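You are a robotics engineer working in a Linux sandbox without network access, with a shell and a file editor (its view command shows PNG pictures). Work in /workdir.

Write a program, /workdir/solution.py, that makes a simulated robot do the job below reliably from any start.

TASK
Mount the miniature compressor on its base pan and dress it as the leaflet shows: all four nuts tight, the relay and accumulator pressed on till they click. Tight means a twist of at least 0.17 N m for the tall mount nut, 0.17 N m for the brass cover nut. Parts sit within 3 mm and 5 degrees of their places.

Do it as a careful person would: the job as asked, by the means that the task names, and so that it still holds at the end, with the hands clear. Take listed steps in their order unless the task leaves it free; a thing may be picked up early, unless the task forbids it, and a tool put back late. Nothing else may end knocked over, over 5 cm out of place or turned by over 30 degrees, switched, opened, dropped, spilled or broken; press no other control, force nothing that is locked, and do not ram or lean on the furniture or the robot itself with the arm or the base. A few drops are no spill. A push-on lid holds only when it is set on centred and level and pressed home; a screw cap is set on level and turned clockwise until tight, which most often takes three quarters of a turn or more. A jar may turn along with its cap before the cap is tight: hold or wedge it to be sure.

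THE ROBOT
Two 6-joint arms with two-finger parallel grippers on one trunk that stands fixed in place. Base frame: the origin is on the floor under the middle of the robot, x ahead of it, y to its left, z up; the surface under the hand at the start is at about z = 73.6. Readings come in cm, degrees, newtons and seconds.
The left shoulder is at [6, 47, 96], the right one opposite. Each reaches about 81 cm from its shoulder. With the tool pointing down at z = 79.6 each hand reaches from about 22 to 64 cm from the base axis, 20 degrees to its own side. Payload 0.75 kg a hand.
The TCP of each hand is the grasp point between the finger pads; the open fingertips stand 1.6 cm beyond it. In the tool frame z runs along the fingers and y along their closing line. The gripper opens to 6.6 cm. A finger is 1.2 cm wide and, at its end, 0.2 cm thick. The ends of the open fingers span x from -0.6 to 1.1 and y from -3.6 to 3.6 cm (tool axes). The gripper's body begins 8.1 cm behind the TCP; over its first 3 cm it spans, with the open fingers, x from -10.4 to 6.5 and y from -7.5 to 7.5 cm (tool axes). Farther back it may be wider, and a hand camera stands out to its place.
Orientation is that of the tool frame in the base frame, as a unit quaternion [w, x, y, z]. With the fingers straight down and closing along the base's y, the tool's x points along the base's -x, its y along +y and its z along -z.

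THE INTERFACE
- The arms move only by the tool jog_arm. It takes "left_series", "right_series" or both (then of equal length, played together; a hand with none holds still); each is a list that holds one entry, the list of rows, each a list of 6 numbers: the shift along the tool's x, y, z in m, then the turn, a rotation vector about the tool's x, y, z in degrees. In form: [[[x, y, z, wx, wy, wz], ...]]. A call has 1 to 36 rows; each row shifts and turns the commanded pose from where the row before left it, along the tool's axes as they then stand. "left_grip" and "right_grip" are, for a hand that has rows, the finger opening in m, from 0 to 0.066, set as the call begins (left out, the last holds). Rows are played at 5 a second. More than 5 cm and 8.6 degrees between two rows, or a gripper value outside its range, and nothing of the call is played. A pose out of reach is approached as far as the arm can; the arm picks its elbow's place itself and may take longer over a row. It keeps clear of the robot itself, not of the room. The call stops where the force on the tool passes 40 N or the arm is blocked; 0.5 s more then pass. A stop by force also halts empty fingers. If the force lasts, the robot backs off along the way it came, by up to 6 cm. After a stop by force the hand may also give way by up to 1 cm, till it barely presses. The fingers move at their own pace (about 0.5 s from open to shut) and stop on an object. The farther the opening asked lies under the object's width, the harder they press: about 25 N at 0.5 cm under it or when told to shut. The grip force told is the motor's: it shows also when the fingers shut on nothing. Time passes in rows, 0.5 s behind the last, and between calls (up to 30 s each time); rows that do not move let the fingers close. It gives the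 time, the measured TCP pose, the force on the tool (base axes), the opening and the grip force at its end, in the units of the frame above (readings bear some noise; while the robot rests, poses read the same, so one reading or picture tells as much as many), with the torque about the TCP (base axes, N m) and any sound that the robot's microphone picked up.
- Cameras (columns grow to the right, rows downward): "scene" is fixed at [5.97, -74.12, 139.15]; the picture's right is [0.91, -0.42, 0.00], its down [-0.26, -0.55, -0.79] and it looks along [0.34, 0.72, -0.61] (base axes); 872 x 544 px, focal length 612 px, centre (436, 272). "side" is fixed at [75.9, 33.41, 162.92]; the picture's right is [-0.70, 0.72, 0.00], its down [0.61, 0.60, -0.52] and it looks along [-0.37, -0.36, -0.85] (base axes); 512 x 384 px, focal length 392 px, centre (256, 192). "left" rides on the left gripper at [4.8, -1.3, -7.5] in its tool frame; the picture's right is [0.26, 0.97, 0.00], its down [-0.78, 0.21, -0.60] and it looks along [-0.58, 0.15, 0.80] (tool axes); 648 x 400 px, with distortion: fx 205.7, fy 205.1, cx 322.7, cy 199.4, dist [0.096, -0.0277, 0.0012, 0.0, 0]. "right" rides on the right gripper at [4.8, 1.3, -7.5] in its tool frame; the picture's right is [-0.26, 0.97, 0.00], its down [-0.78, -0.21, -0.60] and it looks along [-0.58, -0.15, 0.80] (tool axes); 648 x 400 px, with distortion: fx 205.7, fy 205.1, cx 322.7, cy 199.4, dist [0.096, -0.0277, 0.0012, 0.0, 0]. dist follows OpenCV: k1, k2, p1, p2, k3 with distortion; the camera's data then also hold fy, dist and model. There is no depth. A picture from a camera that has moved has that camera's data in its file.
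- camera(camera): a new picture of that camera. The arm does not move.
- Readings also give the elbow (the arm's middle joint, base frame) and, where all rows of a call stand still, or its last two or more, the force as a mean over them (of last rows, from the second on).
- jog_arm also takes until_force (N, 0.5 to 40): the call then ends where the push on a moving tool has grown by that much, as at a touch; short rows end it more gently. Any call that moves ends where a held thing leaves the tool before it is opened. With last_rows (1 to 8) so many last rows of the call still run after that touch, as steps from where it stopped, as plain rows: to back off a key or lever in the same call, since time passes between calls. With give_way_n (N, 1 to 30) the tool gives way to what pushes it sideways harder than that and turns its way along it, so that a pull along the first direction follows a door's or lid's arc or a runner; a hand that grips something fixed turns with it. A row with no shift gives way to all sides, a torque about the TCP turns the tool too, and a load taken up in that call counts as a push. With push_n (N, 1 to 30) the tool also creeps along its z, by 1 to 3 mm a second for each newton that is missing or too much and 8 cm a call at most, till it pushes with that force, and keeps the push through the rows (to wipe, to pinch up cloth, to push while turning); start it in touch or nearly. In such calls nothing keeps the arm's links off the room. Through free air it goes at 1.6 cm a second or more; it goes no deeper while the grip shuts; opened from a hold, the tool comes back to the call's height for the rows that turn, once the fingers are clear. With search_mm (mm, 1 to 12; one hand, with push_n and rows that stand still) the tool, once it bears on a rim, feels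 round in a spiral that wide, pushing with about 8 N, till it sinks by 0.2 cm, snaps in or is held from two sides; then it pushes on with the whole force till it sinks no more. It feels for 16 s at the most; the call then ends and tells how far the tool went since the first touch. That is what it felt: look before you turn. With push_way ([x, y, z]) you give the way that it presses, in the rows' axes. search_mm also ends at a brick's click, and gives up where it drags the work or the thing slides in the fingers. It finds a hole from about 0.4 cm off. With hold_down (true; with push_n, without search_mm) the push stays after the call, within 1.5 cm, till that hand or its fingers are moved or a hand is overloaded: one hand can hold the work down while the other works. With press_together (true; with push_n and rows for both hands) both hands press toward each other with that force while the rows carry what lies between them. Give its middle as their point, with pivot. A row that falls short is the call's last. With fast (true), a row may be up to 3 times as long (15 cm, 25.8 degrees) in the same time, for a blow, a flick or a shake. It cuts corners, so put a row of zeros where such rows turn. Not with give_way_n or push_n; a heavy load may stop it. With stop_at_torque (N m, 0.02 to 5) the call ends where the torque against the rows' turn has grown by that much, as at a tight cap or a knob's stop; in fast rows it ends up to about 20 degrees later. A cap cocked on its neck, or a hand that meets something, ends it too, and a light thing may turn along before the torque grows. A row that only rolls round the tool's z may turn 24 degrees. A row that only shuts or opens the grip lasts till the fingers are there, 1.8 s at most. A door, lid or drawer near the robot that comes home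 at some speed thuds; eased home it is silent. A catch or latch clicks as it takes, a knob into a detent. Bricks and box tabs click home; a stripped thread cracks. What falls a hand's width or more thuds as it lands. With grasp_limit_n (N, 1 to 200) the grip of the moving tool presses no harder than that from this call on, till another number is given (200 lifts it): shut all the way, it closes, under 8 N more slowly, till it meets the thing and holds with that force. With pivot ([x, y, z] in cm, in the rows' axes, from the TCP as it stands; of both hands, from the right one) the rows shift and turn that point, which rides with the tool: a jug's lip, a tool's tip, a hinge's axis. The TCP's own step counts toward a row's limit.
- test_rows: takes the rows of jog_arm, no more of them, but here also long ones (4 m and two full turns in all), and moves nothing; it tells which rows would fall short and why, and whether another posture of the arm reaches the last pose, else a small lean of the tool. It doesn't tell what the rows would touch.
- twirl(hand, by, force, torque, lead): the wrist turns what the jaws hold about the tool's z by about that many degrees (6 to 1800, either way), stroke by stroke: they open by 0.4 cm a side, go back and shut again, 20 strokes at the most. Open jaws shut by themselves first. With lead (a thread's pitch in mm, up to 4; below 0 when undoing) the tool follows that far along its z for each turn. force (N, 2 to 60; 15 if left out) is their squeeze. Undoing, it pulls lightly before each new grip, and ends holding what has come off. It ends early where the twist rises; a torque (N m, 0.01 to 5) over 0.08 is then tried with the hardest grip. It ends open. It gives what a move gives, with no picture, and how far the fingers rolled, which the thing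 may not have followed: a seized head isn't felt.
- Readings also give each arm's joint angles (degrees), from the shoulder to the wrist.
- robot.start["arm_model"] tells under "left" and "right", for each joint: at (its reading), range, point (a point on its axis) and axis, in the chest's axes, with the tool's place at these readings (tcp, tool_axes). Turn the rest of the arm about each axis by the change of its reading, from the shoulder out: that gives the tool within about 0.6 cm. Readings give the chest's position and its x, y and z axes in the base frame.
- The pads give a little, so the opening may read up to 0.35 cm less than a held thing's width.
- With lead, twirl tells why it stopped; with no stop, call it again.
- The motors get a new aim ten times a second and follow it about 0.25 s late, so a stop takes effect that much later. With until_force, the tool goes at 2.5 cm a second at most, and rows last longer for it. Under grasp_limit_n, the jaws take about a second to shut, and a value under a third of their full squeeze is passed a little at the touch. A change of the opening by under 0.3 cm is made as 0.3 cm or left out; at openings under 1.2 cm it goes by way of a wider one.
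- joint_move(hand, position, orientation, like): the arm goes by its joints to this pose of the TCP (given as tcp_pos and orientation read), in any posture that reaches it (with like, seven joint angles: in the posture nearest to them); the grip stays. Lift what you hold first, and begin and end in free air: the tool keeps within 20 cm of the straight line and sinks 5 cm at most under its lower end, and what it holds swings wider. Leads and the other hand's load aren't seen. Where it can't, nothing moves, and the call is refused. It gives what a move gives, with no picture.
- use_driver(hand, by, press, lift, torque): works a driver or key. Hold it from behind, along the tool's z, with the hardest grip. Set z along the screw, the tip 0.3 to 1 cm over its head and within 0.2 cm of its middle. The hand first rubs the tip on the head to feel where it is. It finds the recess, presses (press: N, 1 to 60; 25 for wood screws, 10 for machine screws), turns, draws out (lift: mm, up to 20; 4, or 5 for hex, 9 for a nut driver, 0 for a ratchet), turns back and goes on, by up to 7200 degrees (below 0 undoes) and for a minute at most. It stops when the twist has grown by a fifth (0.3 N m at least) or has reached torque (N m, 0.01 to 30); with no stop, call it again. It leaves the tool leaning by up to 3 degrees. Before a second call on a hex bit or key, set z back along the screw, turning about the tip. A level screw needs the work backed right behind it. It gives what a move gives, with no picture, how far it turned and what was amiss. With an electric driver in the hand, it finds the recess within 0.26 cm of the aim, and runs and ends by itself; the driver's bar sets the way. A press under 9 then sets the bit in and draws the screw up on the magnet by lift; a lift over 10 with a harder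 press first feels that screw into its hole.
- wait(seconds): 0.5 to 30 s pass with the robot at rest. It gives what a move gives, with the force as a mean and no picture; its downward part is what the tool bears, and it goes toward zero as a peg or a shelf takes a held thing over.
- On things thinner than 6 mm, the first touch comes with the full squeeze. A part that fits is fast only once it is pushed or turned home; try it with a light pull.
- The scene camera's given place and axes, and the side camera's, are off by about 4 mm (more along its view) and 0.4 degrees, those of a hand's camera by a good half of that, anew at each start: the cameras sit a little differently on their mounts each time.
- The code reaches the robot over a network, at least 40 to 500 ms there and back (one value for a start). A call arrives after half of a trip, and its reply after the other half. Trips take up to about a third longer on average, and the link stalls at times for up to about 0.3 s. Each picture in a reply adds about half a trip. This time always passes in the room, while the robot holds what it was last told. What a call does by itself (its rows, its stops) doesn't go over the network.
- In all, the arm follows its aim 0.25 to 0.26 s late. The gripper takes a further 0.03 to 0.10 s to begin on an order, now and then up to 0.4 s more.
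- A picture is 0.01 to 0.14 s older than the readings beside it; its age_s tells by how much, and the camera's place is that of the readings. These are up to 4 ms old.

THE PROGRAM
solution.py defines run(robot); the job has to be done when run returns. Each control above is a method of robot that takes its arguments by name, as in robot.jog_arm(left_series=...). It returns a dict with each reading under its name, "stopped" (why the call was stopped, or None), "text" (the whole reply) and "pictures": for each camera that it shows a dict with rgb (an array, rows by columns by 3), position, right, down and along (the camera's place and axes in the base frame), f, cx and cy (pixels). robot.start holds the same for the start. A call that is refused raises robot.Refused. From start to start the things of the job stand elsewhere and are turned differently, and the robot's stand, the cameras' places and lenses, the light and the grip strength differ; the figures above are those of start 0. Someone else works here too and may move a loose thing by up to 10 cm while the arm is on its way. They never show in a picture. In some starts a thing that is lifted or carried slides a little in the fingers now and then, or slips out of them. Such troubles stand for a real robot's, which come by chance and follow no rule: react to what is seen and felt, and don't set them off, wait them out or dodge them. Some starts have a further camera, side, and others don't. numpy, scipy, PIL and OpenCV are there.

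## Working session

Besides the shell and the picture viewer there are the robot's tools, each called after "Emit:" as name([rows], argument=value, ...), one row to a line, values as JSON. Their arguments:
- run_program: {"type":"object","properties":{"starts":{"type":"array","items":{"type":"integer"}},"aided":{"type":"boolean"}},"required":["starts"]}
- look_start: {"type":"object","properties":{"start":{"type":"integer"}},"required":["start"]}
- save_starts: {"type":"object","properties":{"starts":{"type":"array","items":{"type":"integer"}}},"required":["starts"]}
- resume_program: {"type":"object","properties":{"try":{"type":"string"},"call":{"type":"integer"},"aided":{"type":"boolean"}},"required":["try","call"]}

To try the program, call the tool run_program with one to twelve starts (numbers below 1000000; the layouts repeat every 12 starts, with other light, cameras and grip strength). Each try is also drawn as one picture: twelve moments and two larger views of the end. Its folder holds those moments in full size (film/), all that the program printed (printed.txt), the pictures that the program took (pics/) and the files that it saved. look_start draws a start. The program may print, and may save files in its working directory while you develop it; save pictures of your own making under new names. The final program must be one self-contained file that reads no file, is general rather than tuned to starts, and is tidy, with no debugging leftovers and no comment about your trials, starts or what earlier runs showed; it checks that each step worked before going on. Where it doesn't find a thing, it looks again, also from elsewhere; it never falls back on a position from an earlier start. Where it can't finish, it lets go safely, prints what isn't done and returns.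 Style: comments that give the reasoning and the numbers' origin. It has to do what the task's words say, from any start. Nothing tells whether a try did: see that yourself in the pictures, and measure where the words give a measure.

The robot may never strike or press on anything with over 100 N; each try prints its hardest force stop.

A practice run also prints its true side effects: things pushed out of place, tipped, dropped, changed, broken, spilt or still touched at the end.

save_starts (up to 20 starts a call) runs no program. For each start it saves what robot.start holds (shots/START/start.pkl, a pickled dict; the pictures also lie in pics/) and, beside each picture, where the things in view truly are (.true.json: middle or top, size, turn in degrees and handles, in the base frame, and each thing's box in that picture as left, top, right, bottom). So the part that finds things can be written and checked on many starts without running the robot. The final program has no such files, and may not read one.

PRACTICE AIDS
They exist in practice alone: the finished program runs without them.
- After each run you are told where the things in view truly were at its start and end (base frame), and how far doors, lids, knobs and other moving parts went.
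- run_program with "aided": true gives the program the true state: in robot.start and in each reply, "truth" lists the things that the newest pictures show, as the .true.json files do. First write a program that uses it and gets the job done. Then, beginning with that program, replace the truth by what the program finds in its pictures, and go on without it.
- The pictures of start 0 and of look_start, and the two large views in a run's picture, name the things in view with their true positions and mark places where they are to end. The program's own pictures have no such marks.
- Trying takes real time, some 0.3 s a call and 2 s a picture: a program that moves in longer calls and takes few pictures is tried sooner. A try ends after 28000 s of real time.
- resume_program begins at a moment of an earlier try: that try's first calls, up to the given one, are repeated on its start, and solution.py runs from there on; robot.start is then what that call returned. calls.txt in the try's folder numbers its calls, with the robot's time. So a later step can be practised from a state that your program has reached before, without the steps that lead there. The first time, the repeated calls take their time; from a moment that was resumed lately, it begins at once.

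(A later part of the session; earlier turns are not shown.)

Emit:
run_program(starts=[36,37,38,39,40,41,42,43,44,45,46,47], aided=true)

```text
start 36: the program ran to its end; ended at 2511 s after 1266 calls; force stops 0; side effects: none; picture: runs/034_start36/film.png
truly, at the start (base frame, cm): miniature compressor middle [51.0, -28.6, 81.6], turned -88.0 degrees; black rubber mount middle [30.2, 25.6, 76.6], turned -34.0 degrees; red rubber bush middle [43.9, 14.4, 76.5], turned 11.0 degrees; black rubber mount middle [58.2, 29.5, 76.6], turned -3.0 degrees; red rubber bush middle [49.7, 14.7, 76.5], turned 34.0 degrees; black rubber mount middle [52.4, 26.2, 76.6], turned -98.0 degrees; red rubber bush middle [30.9, 3.9, 76.5], turned -71.0 degrees; overload protector middle [42.5, -41.7, 75.7], turned -10.0 degrees; round terminal cover middle [32.5, -15.8, 77.2], turned -72.0 degrees; tall mount nut middle [36.7, 18.5, 77.0], turned -179.0 degrees; tall mount nut middle [41.9, 33.1, 76.1], turned 16.0 degrees; tall mount nut middle [60.8, 22.0, 76.0], turned -89.0 degrees; suction accumulator middle [34.0, -39.7, 77.3], turned 59.0 degrees; blue start relay middle [58.1, 14.9, 76.8], turned -127.0 degrees; brass cover nut middle [29.5, -26.8, 76.0], turned 106.0 degrees; base pan middle [49.0, -2.6, 78.6], turned -88.0 degrees
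truly, at the end (base frame, cm): miniature compressor middle [43.7, -7.3, 84.5], turned -96.0 degrees; black rubber mount middle [39.4, -0.6, 77.8], turned -164.0 degrees; red rubber bush middle [39.5, -0.7, 79.8], turned -10.0 degrees; black rubber mount middle [38.1, -13.0, 77.8], turned 9.0 degrees; red rubber bush middle [38.1, -13.0, 79.8], turned 55.0 degrees; black rubber mount middle [49.5, -8.0, 77.8], turned -165.0 degrees; red rubber bush middle [49.5, -8.0, 79.8], turned -172.0 degrees; overload protector middle [42.5, -41.7, 75.7], turned -10.0 degrees; round terminal cover middle [56.5, -35.6, 77.2], turned -123.0 degrees; tall mount nut middle [49.5, -8.0, 81.9], turned 1.0 degrees; tall mount nut middle [37.0, 19.2, 77.0], turned -128.0 degrees; tall mount nut middle [39.5, -0.6, 82.4], turned -130.0 degrees; suction accumulator middle [34.1, -39.6, 77.3], turned 48.0 degrees; blue start relay middle [58.0, 14.8, 76.8], turned -127.0 degrees; brass cover nut middle [29.5, -26.8, 76.0], turned 106.0 degrees; folded work shirt middle [49.6, -61.5, 77.8], turned -87.0 degrees
GAVE UP 10 the tall nut has slid in the fingers

start 37: the program ran to its end; ended at 3422 s after 1724 calls; force stops 0; side effects: none; picture: runs/034_start37/film.png
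truly, at the start (base frame, cm): miniature compressor middle [66.5, -24.5, 81.7], turned -79.0 degrees; black rubber mount middle [56.8, 25.2, 76.7], turned -173.0 degrees; red rubber bush middle [39.7, 26.8, 76.6], turned 148.0 degrees; black rubber mount middle [57.5, 16.5, 76.7], turned 96.0 degrees; red rubber bush middle [48.1, 33.0, 76.6], turned -131.0 degrees; black rubber mount middle [63.8, 18.4, 76.7], turned -166.0 degrees; red rubber bush middle [65.3, 24.5, 76.6], turned 41.0 degrees; overload protector middle [43.1, -25.0, 75.9], turned 82.0 degrees; round terminal cover middle [50.4, -35.8, 77.3], turned 159.0 degrees; tall mount nut middle [53.4, 35.7, 76.2], turned -14.0 degrees; tall mount nut middle [64.1, 33.0, 77.1], turned -28.0 degrees; tall mount nut middle [49.4, 20.8, 77.1], turned 90.0 degrees; suction accumulator middle [44.8, -7.0, 77.4], turned 0.0 degrees; blue start relay middle [36.8, 16.2, 76.0], turned 117.0 degrees; brass cover nut middle [41.8, -15.6, 75.7], turned -165.0 degrees; beige kit board middle [56.7, -1.5, 76.1], turned -79.0 degrees
truly, at the end (base frame, cm): miniature compressor middle [45.3, 11.9, 84.6], turned -97.0 degrees; black rubber mount middle [39.5, 6.4, 77.9], turned 125.0 degrees; red rubber bush middle [39.6, 6.4, 79.9], turned 67.0 degrees; black rubber mount middle [51.0, 11.2, 77.9], turned 108.0 degrees; red rubber bush middle [51.0, 11.2, 79.9], turned -116.0 degrees; black rubber mount middle [41.2, 18.7, 77.9], turned 129.0 degrees; red rubber bush middle [41.2, 18.8, 79.9], turned -17.0 degrees; overload protector middle [43.8, 10.5, 87.6], turned 41.0 degrees; round terminal cover middle [44.0, 12.0, 88.1], turned -25.0 degrees; tall mount nut middle [41.1, 18.8, 82.0], turned 85.0 degrees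; tall mount nut middle [39.5, 6.4, 82.0], turned 82.0 degrees; tall mount nut middle [51.0, 11.2, 82.0], turned -164.0 degrees; suction accumulator middle [38.8, 12.7, 85.3], turned -152.0 degrees; blue start relay middle [44.2, 13.5, 87.7], turned -89.0 degrees; brass cover nut middle [44.0, 12.1, 90.4], turned -49.0 degrees; short return bend middle [61.8, 54.2, 77.7], turned -79.0 degrees
DONE 1723 3416.2 116.242938237

start 38: the program ran to its end; ended at 3850 s after 1828 calls; force stops 0; side effects: none; picture: runs/034_start38/film.png
truly, at the start (base frame, cm): miniature compressor middle [60.1, -33.5, 80.3], turned 107.0 degrees; black rubber mount middle [36.3, 8.8, 75.0], turned 174.0 degrees; red rubber bush middle [36.6, 25.6, 75.3], turned -62.0 degrees; black rubber mount middle [58.8, 18.5, 75.4], turned -67.0 degrees; red rubber bush middle [50.3, 20.4, 75.3], turned 87.0 degrees; black rubber mount middle [47.7, 12.0, 75.4], turned 124.0 degrees; red rubber bush middle [43.4, 9.2, 75.3], turned 20.0 degrees; overload protector middle [38.9, -32.0, 74.6], turned -85.0 degrees; round terminal cover middle [47.5, -37.5, 76.0], turned 97.0 degrees; tall mount nut middle [65.1, 30.5, 74.9], turned 3.0 degrees; tall mount nut middle [52.7, 12.2, 75.8], turned -56.0 degrees; tall mount nut middle [59.7, 10.8, 75.8], turned 105.0 degrees; suction accumulator middle [45.0, -31.4, 76.1], turned 88.0 degrees; blue start relay middle [45.0, 32.9, 74.6], turned -18.0 degrees; brass cover nut middle [45.6, -19.9, 75.3], turned 38.0 degrees; beige kit board middle [54.1, -8.1, 74.7], turned -83.0 degrees
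truly, at the end (base frame, cm): miniature compressor middle [46.9, -14.7, 83.3], turned -85.0 degrees; black rubber mount middle [52.8, -14.2, 76.6], turned -159.0 degrees; red rubber bush middle [42.7, -21.5, 78.6], turned -48.0 degrees; black rubber mount middle [42.7, -21.5, 76.6], turned 156.0 degrees; red rubber bush middle [41.4, -9.0, 78.6], turned -17.0 degrees; black rubber mount middle [41.5, -9.1, 76.6], turned 66.0 degrees; red rubber bush middle [52.9, -14.1, 78.6], turned -69.0 degrees; overload protector middle [45.8, -16.3, 86.3], turned -24.0 degrees; round terminal cover middle [45.7, -14.8, 86.8], turned 125.0 degrees; tall mount nut middle [42.7, -21.4, 80.7], turned 32.0 degrees; tall mount nut middle [52.8, -14.2, 80.7], turned 25.0 degrees; tall mount nut middle [41.5, -9.0, 80.7], turned 130.0 degrees; suction accumulator middle [40.5, -15.3, 84.0], turned 87.0 degrees; blue start relay middle [45.5, -13.4, 86.3], turned 24.0 degrees; brass cover nut middle [45.6, -14.8, 89.1], turned -147.0 degrees; short return bend middle [62.3, 54.6, 76.3], turned -83.0 degrees
DONE 1826 3840.0 133.078920977

start 39: the program ran to its end; ended at 3530 s after 1755 calls; force stops 0; side effects: none; picture: runs/034_start39/film.png
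truly, at the start (base frame, cm): miniature compressor middle [69.2, -36.8, 79.8], turned -81.0 degrees; black rubber mount middle [39.2, 6.7, 74.9], turned 12.0 degrees; red rubber bush middle [64.9, 20.8, 74.4], turned -120.0 degrees; black rubber mount middle [64.3, 28.8, 74.5], turned 26.0 degrees; red rubber bush middle [56.4, 29.8, 74.2], turned 6.0 degrees; black rubber mount middle [50.5, 23.6, 74.9], turned -147.0 degrees; red rubber bush middle [50.0, 15.8, 74.8], turned -161.0 degrees; overload protector middle [55.9, -43.2, 75.0], turned 159.0 degrees; round terminal cover middle [38.6, -22.2, 75.3], turned 119.0 degrees; tall mount nut middle [36.3, 11.6, 75.3], turned 79.0 degrees; tall mount nut middle [38.5, 25.8, 75.3], turned -38.0 degrees; tall mount nut middle [43.2, 14.0, 75.3], turned 173.0 degrees; suction accumulator middle [42.7, -50.6, 74.7], turned -86.0 degrees; blue start relay middle [33.1, 23.1, 74.1], turned -38.0 degrees; brass cover nut middle [38.1, -29.0, 73.9], turned -77.0 degrees; beige kit board middle [52.7, -8.3, 74.2], turned -84.0 degrees
truly, at the end (base frame, cm): miniature compressor middle [46.4, -13.1, 82.8], turned -85.0 degrees; black rubber mount middle [52.3, -12.6, 76.1], turned -7.0 degrees; red rubber bush middle [41.0, -7.3, 78.1], turned 153.0 degrees; black rubber mount middle [42.1, -19.8, 76.1], turned -39.0 degrees; red rubber bush middle [42.1, -19.7, 78.1], turned -134.0 degrees; black rubber mount middle [41.1, -7.3, 76.1], turned -146.0 degrees; red rubber bush middle [52.3, -12.6, 78.1], turned 124.0 degrees; round terminal cover middle [45.1, -13.2, 86.3], turned 162.0 degrees; tall mount nut middle [52.4, -12.6, 80.2], turned 136.0 degrees; tall mount nut middle [42.1, -19.7, 80.2], turned 144.0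 degrees; tall mount nut middle [41.1, -7.3, 80.2], turned -53.0 degrees; suction accumulator middle [39.9, -13.7, 83.5], turned -51.0 degrees; brass cover nut middle [45.1, -13.2, 88.6], turned 94.0 degrees; short return bend middle [61.2, 54.3, 75.8], turned -84.0 degrees; short return bend middle [62.0, 46.8, 75.8], turned -84.0 degrees
DONE 1753 3521.3 131.148099901

start 40: the program ran to its end; ended at 2889 s after 1406 calls; force stops 0; side effects: none; picture: runs/034_start40/film.png
truly, at the start (base frame, cm): miniature compressor middle [46.7, -39.8, 81.6], turned -103.0 degrees; black rubber mount middle [35.5, 2.9, 76.3], turned 4.0 degrees; red rubber bush middle [38.8, 11.8, 76.6], turned 148.0 degrees; black rubber mount middle [58.1, 2.1, 76.7], turned -6.0 degrees; red rubber bush middle [44.4, 21.7, 76.6], turned -146.0 degrees; black rubber mount middle [58.3, 18.2, 76.7], turned -54.0 degrees; red rubber bush middle [62.4, 6.8, 76.6], turned -81.0 degrees; overload protector middle [33.0, -34.7, 76.8], turned -167.0 degrees; round terminal cover middle [25.2, -37.5, 76.9], turned -169.0 degrees; tall mount nut middle [51.1, 10.4, 77.1], turned -115.0 degrees; tall mount nut middle [64.4, 17.6, 77.1], turned -81.0 degrees; tall mount nut middle [39.2, -4.5, 77.1], turned 156.0 degrees; suction accumulator middle [28.5, -22.9, 76.9], turned 165.0 degrees; blue start relay middle [42.6, 16.9, 76.8], turned -129.0 degrees; brass cover nut middle [37.2, -36.1, 76.6], turned 166.0 degrees; beige kit board middle [47.2, -14.8, 76.0], turned -103.0 degrees
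truly, at the end (base frame, cm): miniature compressor middle [50.2, -16.9, 84.6], turned -105.0 degrees; black rubber mount middle [47.0, -9.7, 77.9], turned -135.0 degrees; red rubber bush middle [47.1, -9.6, 79.8], turned 45.0 degrees; black rubber mount middle [55.8, -18.5, 77.9], turned 8.0 degrees; red rubber bush middle [43.8, -21.7, 79.8], turned 167.0 degrees; black rubber mount middle [43.7, -21.7, 77.9], turned -131.0 degrees; red rubber bush middle [55.9, -18.4, 79.8], turned 72.0 degrees; overload protector middle [48.6, -17.9, 87.6], turned -128.0 degrees; round terminal cover middle [49.1, -16.6, 88.0], turned 173.0 degrees; tall mount nut middle [55.8, -18.5, 81.9], turned -24.0 degrees; tall mount nut middle [43.8, -21.7, 81.9], turned -11.0 degrees; tall mount nut middle [47.0, -9.6, 81.9], turned -75.0 degrees; suction accumulator middle [44.0, -15.2, 85.3], turned 109.0 degrees; blue start relay middle [49.4, -15.1, 87.6], turned -142.0 degrees; brass cover nut middle [49.0, -16.6, 90.3], turned -23.0 degrees; folded work shirt middle [36.7, -71.3, 77.8], turned -102.0 degrees
DONE 1404 2879.0 101.477698918

start 41: the program ran to its end; ended at 3274 s after 1441 calls; force stops 1, the hardest at 40 N; side effects: none; picture: runs/034_start41/film.png
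truly, at the start (base frame, cm): miniature compressor middle [64.3, -24.2, 80.1], turned -79.0 degrees; black rubber mount middle [37.0, 32.8, 74.9], turned -130.0 degrees; red rubber bush middle [55.6, 36.6, 74.7], turned -99.0 degrees; black rubber mount middle [58.9, 20.2, 75.2], turned 125.0 degrees; red rubber bush middle [43.8, 29.0, 75.1], turned 154.0 degrees; black rubber mount middle [47.2, 35.6, 74.8], turned -65.0 degrees; red rubber bush middle [43.6, 11.9, 75.1], turned -89.0 degrees; overload protector middle [52.1, -19.0, 75.3], turned -135.0 degrees; round terminal cover middle [46.1, -12.9, 75.8], turned -82.0 degrees; tall mount nut middle [44.4, 22.7, 75.6], turned -106.0 degrees; tall mount nut middle [59.1, 31.3, 75.6], turned -172.0 degrees; tall mount nut middle [34.4, 26.2, 75.6], turned 155.0 degrees; suction accumulator middle [50.4, -38.1, 75.9], turned 84.0 degrees; blue start relay middle [37.4, 10.3, 75.4], turned 153.0 degrees; brass cover nut middle [38.1, -1.5, 74.6], turned 99.0 degrees; base pan middle [58.0, 1.1, 77.2], turned -79.0 degrees
truly, at the end (base frame, cm): miniature compressor middle [43.8, 10.2, 83.1], turned -94.0 degrees; black rubber mount middle [39.3, 16.8, 76.4], turned 41.0 degrees; red rubber bush middle [39.3, 16.8, 78.4], turned 130.0 degrees; black rubber mount middle [49.6, 9.8, 76.4], turned 69.0 degrees; red rubber bush middle [49.6, 9.9, 78.4], turned -138.0 degrees; black rubber mount middle [38.5, 4.4, 76.4], turned 131.0 degrees; red rubber bush middle [38.5, 4.4, 78.4], turned -169.0 degrees; overload protector middle [47.4, -27.0, 75.3], turned -136.0 degrees; round terminal cover middle [70.7, -30.2, 75.8], turned -143.0 degrees; tall mount nut middle [51.6, 42.2, 74.7], turned -95.0 degrees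; tall mount nut middle [49.5, 31.2, 75.6], turned -170.0 degrees; tall mount nut middle [45.3, 38.1, 74.7], turned 172.0 degrees; suction accumulator middle [50.3, -38.1, 75.9], turned 80.0 degrees; blue start relay middle [43.5, 45.5, 74.5], turned -158.0 degrees; brass cover nut middle [48.1, -31.4, 75.1], turned 117.0 degrees; short return bend middle [59.2, 54.5, 76.2], turned -79.0 degrees
GAVE UP 9 the seat of the tall nut is not where it was

start 42: the program ran to its end; ended at 3388 s after 1659 calls; force stops 0; side effects: none; picture: runs/034_start42/film.png
truly, at the start (base frame, cm): miniature compressor middle [49.3, -35.7, 80.5], turned -94.0 degrees; black rubber mount middle [32.8, 26.3, 75.1], turned -141.0 degrees; red rubber bush middle [48.6, 26.6, 74.9], turned 175.0 degrees; black rubber mount middle [32.3, 20.5, 75.1], turned 32.0 degrees; red rubber bush middle [38.2, 20.5, 75.5], turned 135.0 degrees; black rubber mount middle [55.9, 6.9, 75.6], turned 140.0 degrees; red rubber bush middle [54.4, 19.1, 75.5], turned 150.0 degrees; overload protector middle [45.6, -23.9, 75.7], turned -148.0 degrees; round terminal cover middle [27.9, -39.4, 75.9], turned -97.0 degrees; tall mount nut middle [64.5, 14.3, 75.0], turned 87.0 degrees; tall mount nut middle [61.7, 19.6, 76.0], turned 70.0 degrees; tall mount nut middle [34.9, 14.1, 76.0], turned 126.0 degrees; suction accumulator middle [34.3, -24.9, 76.3], turned 68.0 degrees; blue start relay middle [38.6, -3.6, 75.7], turned -3.0 degrees; brass cover nut middle [38.6, -35.3, 75.5], turned -24.0 degrees; beige kit board middle [45.9, -10.9, 74.9], turned -94.0 degrees
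truly, at the end (base frame, cm): miniature compressor middle [47.8, -12.6, 83.5], turned -105.0 degrees; black rubber mount middle [41.5, -17.5, 76.8], turned 33.0 degrees; red rubber bush middle [41.6, -17.5, 78.7], turned -104.0 degrees; black rubber mount middle [44.6, -5.4, 76.8], turned -148.0 degrees; red rubber bush middle [44.6, -5.5, 78.7], turned 169.0 degrees; black rubber mount middle [53.5, -14.1, 76.8], turned 113.0 degrees; red rubber bush middle [53.5, -14.2, 78.7], turned 58.0 degrees; overload protector middle [46.2, -13.7, 86.5], turned -117.0 degrees; round terminal cover middle [46.5, -12.3, 86.9], turned -123.0 degrees; tall mount nut middle [44.6, -5.5, 80.8], turned 166.0 degrees; tall mount nut middle [41.5, -17.5, 80.8], turned 162.0 degrees; tall mount nut middle [53.5, -14.2, 80.8], turned -162.0 degrees; suction accumulator middle [41.6, -11.0, 84.2], turned 98.0 degrees; blue start relay middle [47.0, -10.9, 86.5], turned 32.0 degrees; brass cover nut middle [46.6, -12.3, 89.2], turned 139.0 degrees; folded work shirt middle [44.4, -68.3, 76.7], turned -93.0 degrees
DONE 1657 3378.7 188.524550729

start 43: the program ran to its end; ended at 2890 s after 1400 calls; force stops 0; side effects: none; picture: runs/034_start43/film.png
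truly, at the start (base frame, cm): miniature compressor middle [41.6, -39.4, 80.1], turned -96.0 degrees; black rubber mount middle [42.7, 4.0, 75.2], turned 0.0 degrees; red rubber bush middle [50.5, 14.3, 75.1], turned -109.0 degrees; black rubber mount middle [48.6, 23.5, 74.8], turned -47.0 degrees; red rubber bush middle [43.5, 18.9, 75.1], turned 150.0 degrees; black rubber mount middle [35.4, 6.4, 74.9], turned -133.0 degrees; red rubber bush middle [56.0, 2.6, 75.1], turned -103.0 degrees; overload protector middle [22.6, -36.1, 74.4], turned 17.0 degrees; round terminal cover middle [22.8, -44.9, 75.4], turned 163.0 degrees; tall mount nut middle [59.7, 16.0, 75.6], turned -11.0 degrees; tall mount nut middle [40.4, 13.7, 75.6], turned -144.0 degrees; tall mount nut middle [67.7, 13.4, 75.6], turned -30.0 degrees; suction accumulator middle [26.8, -16.0, 74.9], turned 177.0 degrees; blue start relay middle [47.8, 5.7, 75.3], turned 105.0 degrees; brass cover nut middle [31.4, -7.6, 74.2], turned 174.0 degrees; base pan middle [50.3, -13.7, 77.2], turned -104.0 degrees
truly, at the end (base frame, cm): miniature compressor middle [50.0, -15.4, 83.1], turned -105.0 degrees; black rubber mount middle [55.8, -16.9, 76.4], turned -61.0 degrees; red rubber bush middle [47.0, -8.1, 78.4], turned 133.0 degrees; black rubber mount middle [43.7, -20.1, 76.4], turned 159.0 degrees; red rubber bush middle [43.7, -20.2, 78.4], turned 154.0 degrees; red rubber bush middle [55.8, -16.8, 78.4], turned 178.0 degrees; overload protector middle [48.4, -16.5, 86.1], turned 100.0 degrees; round terminal cover middle [48.9, -15.1, 86.6], turned -94.0 degrees; tall mount nut middle [46.9, -8.1, 80.5], turned 95.0 degrees; tall mount nut middle [55.8, -16.9, 80.5], turned -51.0 degrees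; tall mount nut middle [43.8, -20.2, 80.5], turned 44.0 degrees; suction accumulator middle [43.8, -13.7, 83.8], turned -107.0 degrees; blue start relay middle [49.2, -13.7, 86.1], turned 95.0 degrees; brass cover nut middle [48.8, -15.1, 88.9], turned -18.0 degrees; folded work shirt middle [34.7, -70.5, 76.3], turned -103.0 degrees; folded work shirt middle [36.5, -70.5, 74.3], turned -106.0 degrees
DONE 1398 2880.8 107.777932218

start 44: the program ran to its end; ended at 4144 s after 1620 calls; force stops 0; side effects: none; picture: runs/034_start44/film.png
truly, at the start (base frame, cm): miniature compressor middle [48.6, -29.1, 80.7], turned -97.0 degrees; black rubber mount middle [66.3, 30.1, 75.3], turned 42.0 degrees; red rubber bush middle [54.5, 16.9, 75.6], turned 105.0 degrees; black rubber mount middle [41.9, 21.4, 75.7], turned -113.0 degrees; red rubber bush middle [59.6, 15.3, 75.6], turned 56.0 degrees; black rubber mount middle [37.0, 28.7, 75.7], turned -89.0 degrees; red rubber bush middle [35.5, 9.8, 75.6], turned -4.0 degrees; overload protector middle [37.3, -31.0, 75.8], turned -101.0 degrees; round terminal cover middle [27.5, -33.4, 76.2], turned 18.0 degrees; tall mount nut middle [50.5, 32.9, 75.2], turned 100.0 degrees; tall mount nut middle [63.1, 21.1, 76.1], turned -174.0 degrees; tall mount nut middle [52.9, 24.2, 76.1], turned 154.0 degrees; suction accumulator middle [35.9, -1.4, 76.4], turned 64.0 degrees; blue start relay middle [32.1, 22.9, 75.0], turned -103.0 degrees; brass cover nut middle [29.4, -9.1, 75.1], turned 86.0 degrees; beige kit board middle [46.3, -4.1, 75.1], turned -97.0 degrees
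truly, at the end (base frame, cm): miniature compressor middle [44.5, -9.3, 83.6], turned -99.0 degrees; black rubber mount middle [38.8, -14.8, 76.9], turned 170.0 degrees; red rubber bush middle [40.6, -2.5, 78.9], turned 80.0 degrees; black rubber mount middle [50.4, -10.2, 76.9], turned -22.0 degrees; red rubber bush middle [38.7, -14.8, 78.9], turned -5.0 degrees; black rubber mount middle [40.6, -2.5, 76.9], turned 158.0 degrees; red rubber bush middle [50.3, -10.2, 78.9], turned 86.0 degrees; overload protector middle [43.0, -10.6, 86.6], turned -57.0 degrees; round terminal cover middle [43.3, -9.1, 87.1], turned 3.0 degrees; tall mount nut middle [38.7, -14.8, 81.0], turned -36.0 degrees; tall mount nut middle [40.5, -2.5, 81.0], turned -115.0 degrees; tall mount nut middle [50.3, -10.2, 81.0], turned -1.0 degrees; suction accumulator middle [38.1, -8.4, 84.3], turned -170.0 degrees; blue start relay middle [43.4, -7.7, 86.7], turned -92.0 degrees; brass cover nut middle [43.2, -9.1, 89.4], turned -174.0 degrees; folded work shirt middle [42.1, -61.4, 76.9], turned -96.0 degrees
DONE 1618 4132.1 137.944503383

start 45: the program ran to its end; ended at 2609 s after 1327 calls; force stops 0; side effects: none; picture: runs/034_start45/film.png
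truly, at the start (base frame, cm): miniature compressor middle [50.7, -22.5, 80.0], turned 97.0 degrees; black rubber mount middle [28.0, 20.8, 75.1], turned 111.0 degrees; red rubber bush middle [30.7, 14.3, 75.0], turned 41.0 degrees; black rubber mount middle [24.0, 36.5, 74.8], turned 179.0 degrees; red rubber bush middle [47.0, 37.1, 75.0], turned 11.0 degrees; black rubber mount middle [29.5, 32.9, 75.1], turned -90.0 degrees; red rubber bush middle [44.6, 28.8, 75.0], turned -155.0 degrees; overload protector middle [39.1, -14.2, 75.2], turned -145.0 degrees; round terminal cover middle [38.5, -29.9, 75.7], turned -161.0 degrees; tall mount nut middle [51.8, 32.3, 75.5], turned 178.0 degrees; tall mount nut middle [52.6, 20.7, 75.5], turned 29.0 degrees; tall mount nut middle [49.9, 26.8, 75.5], turned 9.0 degrees; suction accumulator middle [33.0, -20.5, 75.8], turned 85.0 degrees; blue start relay middle [34.6, 18.0, 75.2], turned 139.0 degrees; brass cover nut middle [29.8, -0.6, 75.0], turned -137.0 degrees; beige kit board middle [43.2, 2.3, 74.4], turned -82.0 degrees
truly, at the end (base frame, cm): miniature compressor middle [38.5, -4.2, 83.0], turned -84.0 degrees; black rubber mount middle [44.4, -3.5, 76.3], turned -25.0 degrees; red rubber bush middle [44.4, -3.6, 78.3], turned 124.0 degrees; black rubber mount middle [34.2, -10.9, 76.3], turned -24.0 degrees; red rubber bush middle [36.3, -8.4, 78.3], turned 65.0 degrees; black rubber mount middle [33.0, 1.6, 76.3], turned -144.0 degrees; red rubber bush middle [33.0, 1.5, 78.3], turned 126.0 degrees; overload protector middle [37.4, -5.8, 86.0], turned -120.0 degrees; round terminal cover middle [37.3, -4.3, 86.5], turned -156.0 degrees; tall mount nut middle [34.3, -10.8, 80.4], turned -36.0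 degrees; tall mount nut middle [44.4, -3.5, 80.4], turned 148.0 degrees; tall mount nut middle [33.0, 1.6, 80.4], turned 120.0 degrees; suction accumulator middle [32.1, -4.9, 83.7], turned 116.0 degrees; blue start relay middle [37.1, -2.9, 86.0], turned 60.0 degrees; brass cover nut middle [37.2, -4.4, 88.8], turned 34.0 degrees; short return bend middle [50.8, 57.7, 76.0], turned -82.0 degrees
DONE 1325 2598.6 102.298487692

start 46: the program ran to its end; ended at 5614 s after 2383 calls; force stops 0; side effects: mini compressor on the floor; picture: runs/034_start46/film.png
truly, at the start (base frame, cm): miniature compressor middle [53.7, -23.1, 80.2], turned 173.0 degrees; black rubber mount middle [40.5, 9.4, 75.3], turned -178.0 degrees; red rubber bush middle [61.3, 18.4, 75.2], turned 13.0 degrees; black rubber mount middle [41.5, 20.6, 74.9], turned 38.0 degrees; red rubber bush middle [48.2, 36.6, 74.3], turned -19.0 degrees; black rubber mount middle [55.0, 34.8, 74.9], turned 20.0 degrees; red rubber bush middle [43.5, 31.3, 74.3], turned 85.0 degrees; overload protector middle [42.5, -4.2, 75.4], turned -8.0 degrees; round terminal cover middle [34.4, -24.6, 75.9], turned 54.0 degrees; tall mount nut middle [73.4, 26.7, 75.7], turned 72.0 degrees; tall mount nut middle [69.1, 30.6, 75.7], turned 84.0 degrees; tall mount nut middle [53.7, 24.5, 75.7], turned 31.0 degrees; suction accumulator middle [39.5, -12.9, 76.0], turned 44.0 degrees; blue start relay middle [48.8, 19.9, 75.5], turned 67.0 degrees; brass cover nut middle [35.2, -3.3, 74.3], turned -143.0 degrees; beige kit board middle [52.6, -2.6, 74.7], turned -102.0 degrees
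truly, at the end (base frame, cm): miniature compressor middle [20.7, 25.8, 6.6], turned 37.0 degrees; black rubber mount middle [62.0, -7.2, 76.5], turned -160.0 degrees; red rubber bush middle [61.3, 18.5, 75.2], turned 13.0 degrees; black rubber mount middle [52.8, 1.1, 76.5], turned 109.0 degrees; red rubber bush middle [48.2, 36.6, 74.3], turned -19.0 degrees; black rubber mount middle [50.2, -11.1, 76.5], turned -100.0 degrees; red rubber bush middle [43.5, 31.3, 74.3], turned 85.0 degrees; overload protector middle [46.9, -30.4, 75.4], turned -82.0 degrees; round terminal cover middle [34.5, -24.5, 75.9], turned 54.0 degrees; tall mount nut middle [73.4, 26.8, 75.7], turned 72.0 degrees; tall mount nut middle [69.1, 30.7, 75.7], turned 84.0 degrees; tall mount nut middle [53.7, 24.6, 75.7], turned 31.0 degrees; suction accumulator middle [42.6, -25.9, 76.0], turned 123.0 degrees; blue start relay middle [48.9, 20.0, 75.5], turned 68.0 degrees; brass cover nut middle [35.2, -3.3, 74.3], turned -143.0 degrees; folded work shirt middle [43.5, -59.3, 76.4], turned -101.0 degrees
GAVE UP 5 the pan could not be drawn into reach

start 47: the program ran to its end; ended at 1165 s after 471 calls; force stops 0; side effects: none; picture: runs/034_start47/film.png
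truly, at the start (base frame, cm): miniature compressor middle [70.0, -27.9, 81.5], turned 6.0 degrees; black rubber mount middle [46.0, 15.2, 76.5], turned -9.0 degrees; red rubber bush middle [53.4, 21.9, 76.4], turned 70.0 degrees; black rubber mount middle [57.5, 37.3, 76.2], turned 27.0 degrees; red rubber bush middle [57.3, 31.5, 76.4], turned -77.0 degrees; black rubber mount middle [64.5, 39.4, 76.1], turned -153.0 degrees; red rubber bush middle [64.8, 28.9, 76.4], turned 31.0 degrees; overload protector middle [46.5, -5.9, 76.6], turned 122.0 degrees; round terminal cover middle [51.3, -33.0, 76.8], turned 29.0 degrees; tall mount nut middle [38.6, 15.0, 76.0], turned -75.0 degrees; tall mount nut middle [69.2, 35.8, 76.0], turned 102.0 degrees; tall mount nut middle [65.1, 21.5, 76.9], turned -175.0 degrees; suction accumulator middle [51.1, -21.8, 77.2], turned -45.0 degrees; blue start relay middle [56.0, 27.3, 76.7], turned 25.0 degrees; brass cover nut middle [51.2, -14.5, 76.4], turned 167.0 degrees; blue coil sensor middle [49.8, 88.1, 77.3], turned 104.0 degrees
truly, at the end (base frame, cm): miniature compressor middle [70.0, -28.0, 81.5], turned 6.0 degrees; black rubber mount middle [46.0, 15.1, 76.5], turned -9.0 degrees; red rubber bush middle [53.4, 21.9, 76.4], turned 70.0 degrees; black rubber mount middle [57.5, 37.3, 76.2], turned 27.0 degrees; red rubber bush middle [57.3, 31.5, 76.4], turned -77.0 degrees; black rubber mount middle [64.5, 39.4, 76.1], turned -153.0 degrees; red rubber bush middle [64.8, 28.9, 76.4], turned 31.0 degrees; overload protector middle [46.3, -5.9, 76.6], turned 121.0 degrees; round terminal cover middle [42.0, 28.0, 77.1], turned -73.0 degrees; tall mount nut middle [38.6, 15.0, 76.0], turned -75.0 degrees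; tall mount nut middle [69.2, 35.8, 76.0], turned 102.0 degrees; tall mount nut middle [65.1, 21.5, 76.9], turned -175.0 degrees; suction accumulator middle [51.1, -21.8, 77.2], turned -4.0 degrees; blue start relay middle [55.9, 27.3, 76.7], turned 25.0 degrees; brass cover nut middle [48.9, 31.3, 76.4], turned 167.0 degrees; short return bend middle [61.9, 55.8, 77.5], turned -76.0 degrees
GAVE UP 2 the fingers cannot get at the rubber mount
```

```bash
cd /workdir && ls && ./sm 034 && wc -l src/*
```

```text
dev
lg
lq
mk
mont.py
mx
pics
rep.py
runs
shots
showtrue.py
sm
snaps.py
solution.py
src
src_026
src_029
src_032
src_033
src_034
start0
tw
v
== 034_start36 8 mounted, 11 wd, 25 legs
225 TROUBLE the right hand does not get to its grip 
935  confirm [-0.23 0.33 0.03] 3.97 0.18 -16.22 snap100
935 TROUBLE the tall nut does not sit in its place 
1066  trouble over the seat the tall nut does not go into its seat
1067 TROUBLE the tall nut does not go into its seat 
1111  trouble over the seat the tall nut does not go into its seat
1112 TROUBLE the tall nut does not go into its seat 
1148  trouble over the seat the tall nut does not go into its seat
1149 TROUBLE the tall nut does not go into its seat 
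1221  trouble over the seat the tall nut does not go into its seat
1222 TROUBLE the tall nut does not go into its seat 
1256  trouble over the seat the tall nut has slid in the fingers
1256 TROUBLE the tall nut has slid in the fingers 
== 034_start37 15 mounted, 5 wd, 40 legs
1321 TROUBLE the left hand was stopped on its way 
1411  stuck [ 0.1 -0.12 0.31] [ 0.3 -1.3 7.9] TRUE [43.8, 10.6, 87.9] y41 t0
== 034_start38 15 mounted, 7 wd, 37 legs
248 TROUBLE the rubber mount is not where it was 
718 TROUBLE the left hand was stopped on its way 
1037 TROUBLE the tall nut is not in the fingers 
1456  stuck [0.12 0.33 1.1 ] [-2.7 -1.5 6.6] TRUE [40.6, -15.1, 85.0] y88 t0
1534  stuck [0.09 0.07 0.34] [-0.5 -1.1 8.2] TRUE [45.8, -16.2, 86.6] y-24 t0
== 034_start39 15 mounted, 5 wd, 33 legs
1089 TROUBLE the tall nut has turned in the fingers 
1399  stuck [-0.03 0.04 0.47] [1.4 0.1 5.7] TRUE [45.2, -14.7, 86.2] y-113 t0
1477  stuck [0.14 0.1 0.71] [-3.6 -2.9 10.9] TRUE [45.1, -11.6, 86.5] y-56 t0
1496  confirm [-0.01 0.03 0.37] 2.81 0.56 57.32 snap156
1575 TROUBLE the brass nut is not in the fingers 
== 034_start40 15 mounted, 5 wd, 27 legs
447 TROUBLE the red bush is not where it was 
1166  stuck [0.17 0.13 0.5 ] [ 0.8 -0.9 5.5] TRUE [48.7, -17.9, 88.1] y-127 t0
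== 034_start41 7 mounted, 7 wd, 39 legs
# 510 j r 7 1225.40 [44.0, -10.6, 96.35] F [1.9, 2.6, 2.1] w 2.44 0.00 stopped in row 7 (right hand): the arm was blocked; the commanded pose is now the measured one | stops so far: 1 | stopped in row
512 TROUBLE the right hand was stopped on its way 
# 588 j r 5 1419.80 [40.27, -11.43, 76.7] F [12.8, 13.4, 0.0] w 0.26 32.40 stopped in row 5 (right hand): the force on the tool passed its limit at 40 N (the readings are from after the stop); the com
1117  trouble over the seat the tall nut does not take the thread
1117 TROUBLE the tall nut does not take the thread 
1197  trouble over the seat the tall nut does not go into its seat
1197 TROUBLE the tall nut does not go into its seat 
1285  trouble over the seat the tall nut does not go into its seat
1286 TROUBLE the tall nut does not go into its seat 
1339  trouble over the seat the tall nut does not go into its seat
1340 TROUBLE the tall nut does not go into its seat 
1381  trouble over the seat the seat of the tall nut is not where it was
1383 TROUBLE the seat of the tall nut is not where it was 
1430  trouble over the seat the seat of the tall nut is not where it was
1432 TROUBLE the seat of the tall nut is not where it was 
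== 034_start42 15 mounted, 7 wd, 35 legs
1356  stuck [0.02 0.04 0.84] [-4.7 -4. 8.1] TRUE [41.6, -10.9, 84.9] y95 t1
1425  stuck [-0.04 0.04 0.32] [-1.7 -1.3 6.6] TRUE [46.2, -13.7, 86.7] y-116 t0
1475  stuck [ 0.07 -0. 0.87] [-4.9 -3.2 5.6] TRUE [47.1, -10.8, 87.1] y31 t1
1551  stuck [0.09 0.12 0.97] [2.6 0.8 5.6] TRUE [46.7, -12.2, 87.9] y-123 t0
== 034_start43 15 mounted, 8 wd, 23 legs
1125  stuck [-0.02 -0.03 0.57] [0. 0. 6.8] TRUE [48.4, -16.5, 86.4] y102 t1
== 034_start44 15 mounted, 6 wd, 34 legs
211  trouble over the seat the seat of the rubber mount is not where it was
213 TROUBLE the seat of the rubber mount is not where it was 
1407  stuck [0.12 0.09 0.72] [-1.7 -1.1 9.7] TRUE [43.5, -7.6, 87.3] y-93 t0
1426  confirm [0.05 0.03 0.3 ] 4.82 0.56 57.36 snap156
== 034_start45 15 mounted, 8 wd, 25 legs
1091  stuck [0.11 0.07 0.54] [-0.2 -0.8 13.4] TRUE [37.5, -5.8, 86.4] y-120 t0
1218  stuck [0.15 0.19 0.22] [-1.8 0. 9.8] TRUE [37.3, -4.3, 86.5] y-156 t1
== 034_start46 3 mounted, 10 wd, 15 legs
73 TROUBLE the right hand was stopped on its way 
486  stuck [0.71 0.66 1.14] [-1.1 1.5 4.2] TRUE [52.5, -8.9, 83.2] y-124 t8
490  trouble over the seat the compressor does not sit in the fingers as it should
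490 TROUBLE the compressor does not sit in the fingers as it should 
# 496 j r 4 {'right_grip': 0.066} 1173.70 [30.79, 8.65, 80.86] F [0.4, 2.2, 0.6] w 6.59 0.00 | heard: thud
561 TROUBLE no loose compressor was found 
1026 TROUBLE the pan could not be drawn into reach 
1495 TROUBLE the pan could not be drawn into reach 
1945 TROUBLE the pan could not be drawn into reach 
2383 TROUBLE the pan could not be drawn into reach 
== 034_start47 0 mounted, 1 wd, 13 legs
429 TROUBLE the fingers cannot get at the rubber mount 
437 TROUBLE the fingers cannot get at the rubber mount 
445 TROUBLE the fingers cannot get at the rubber mount 
453 TROUBLE the fingers cannot get at the rubber mount 
461 TROUBLE the fingers cannot get at the rubber mount 
469 TROUBLE the fingers cannot get at the rubber mount 
   158 src/10_geometry.py
    71 src/20_gripper.py
   279 src/30_arm.py
   183 src/40_views.py
   197 src/50_shapes.py
   151 src/55_fitting.py
   177 src/60_room.py
   252 src/65_finding.py
   441 src/70_hands.py
   542 src/80_assembly.py
  2451 total
```

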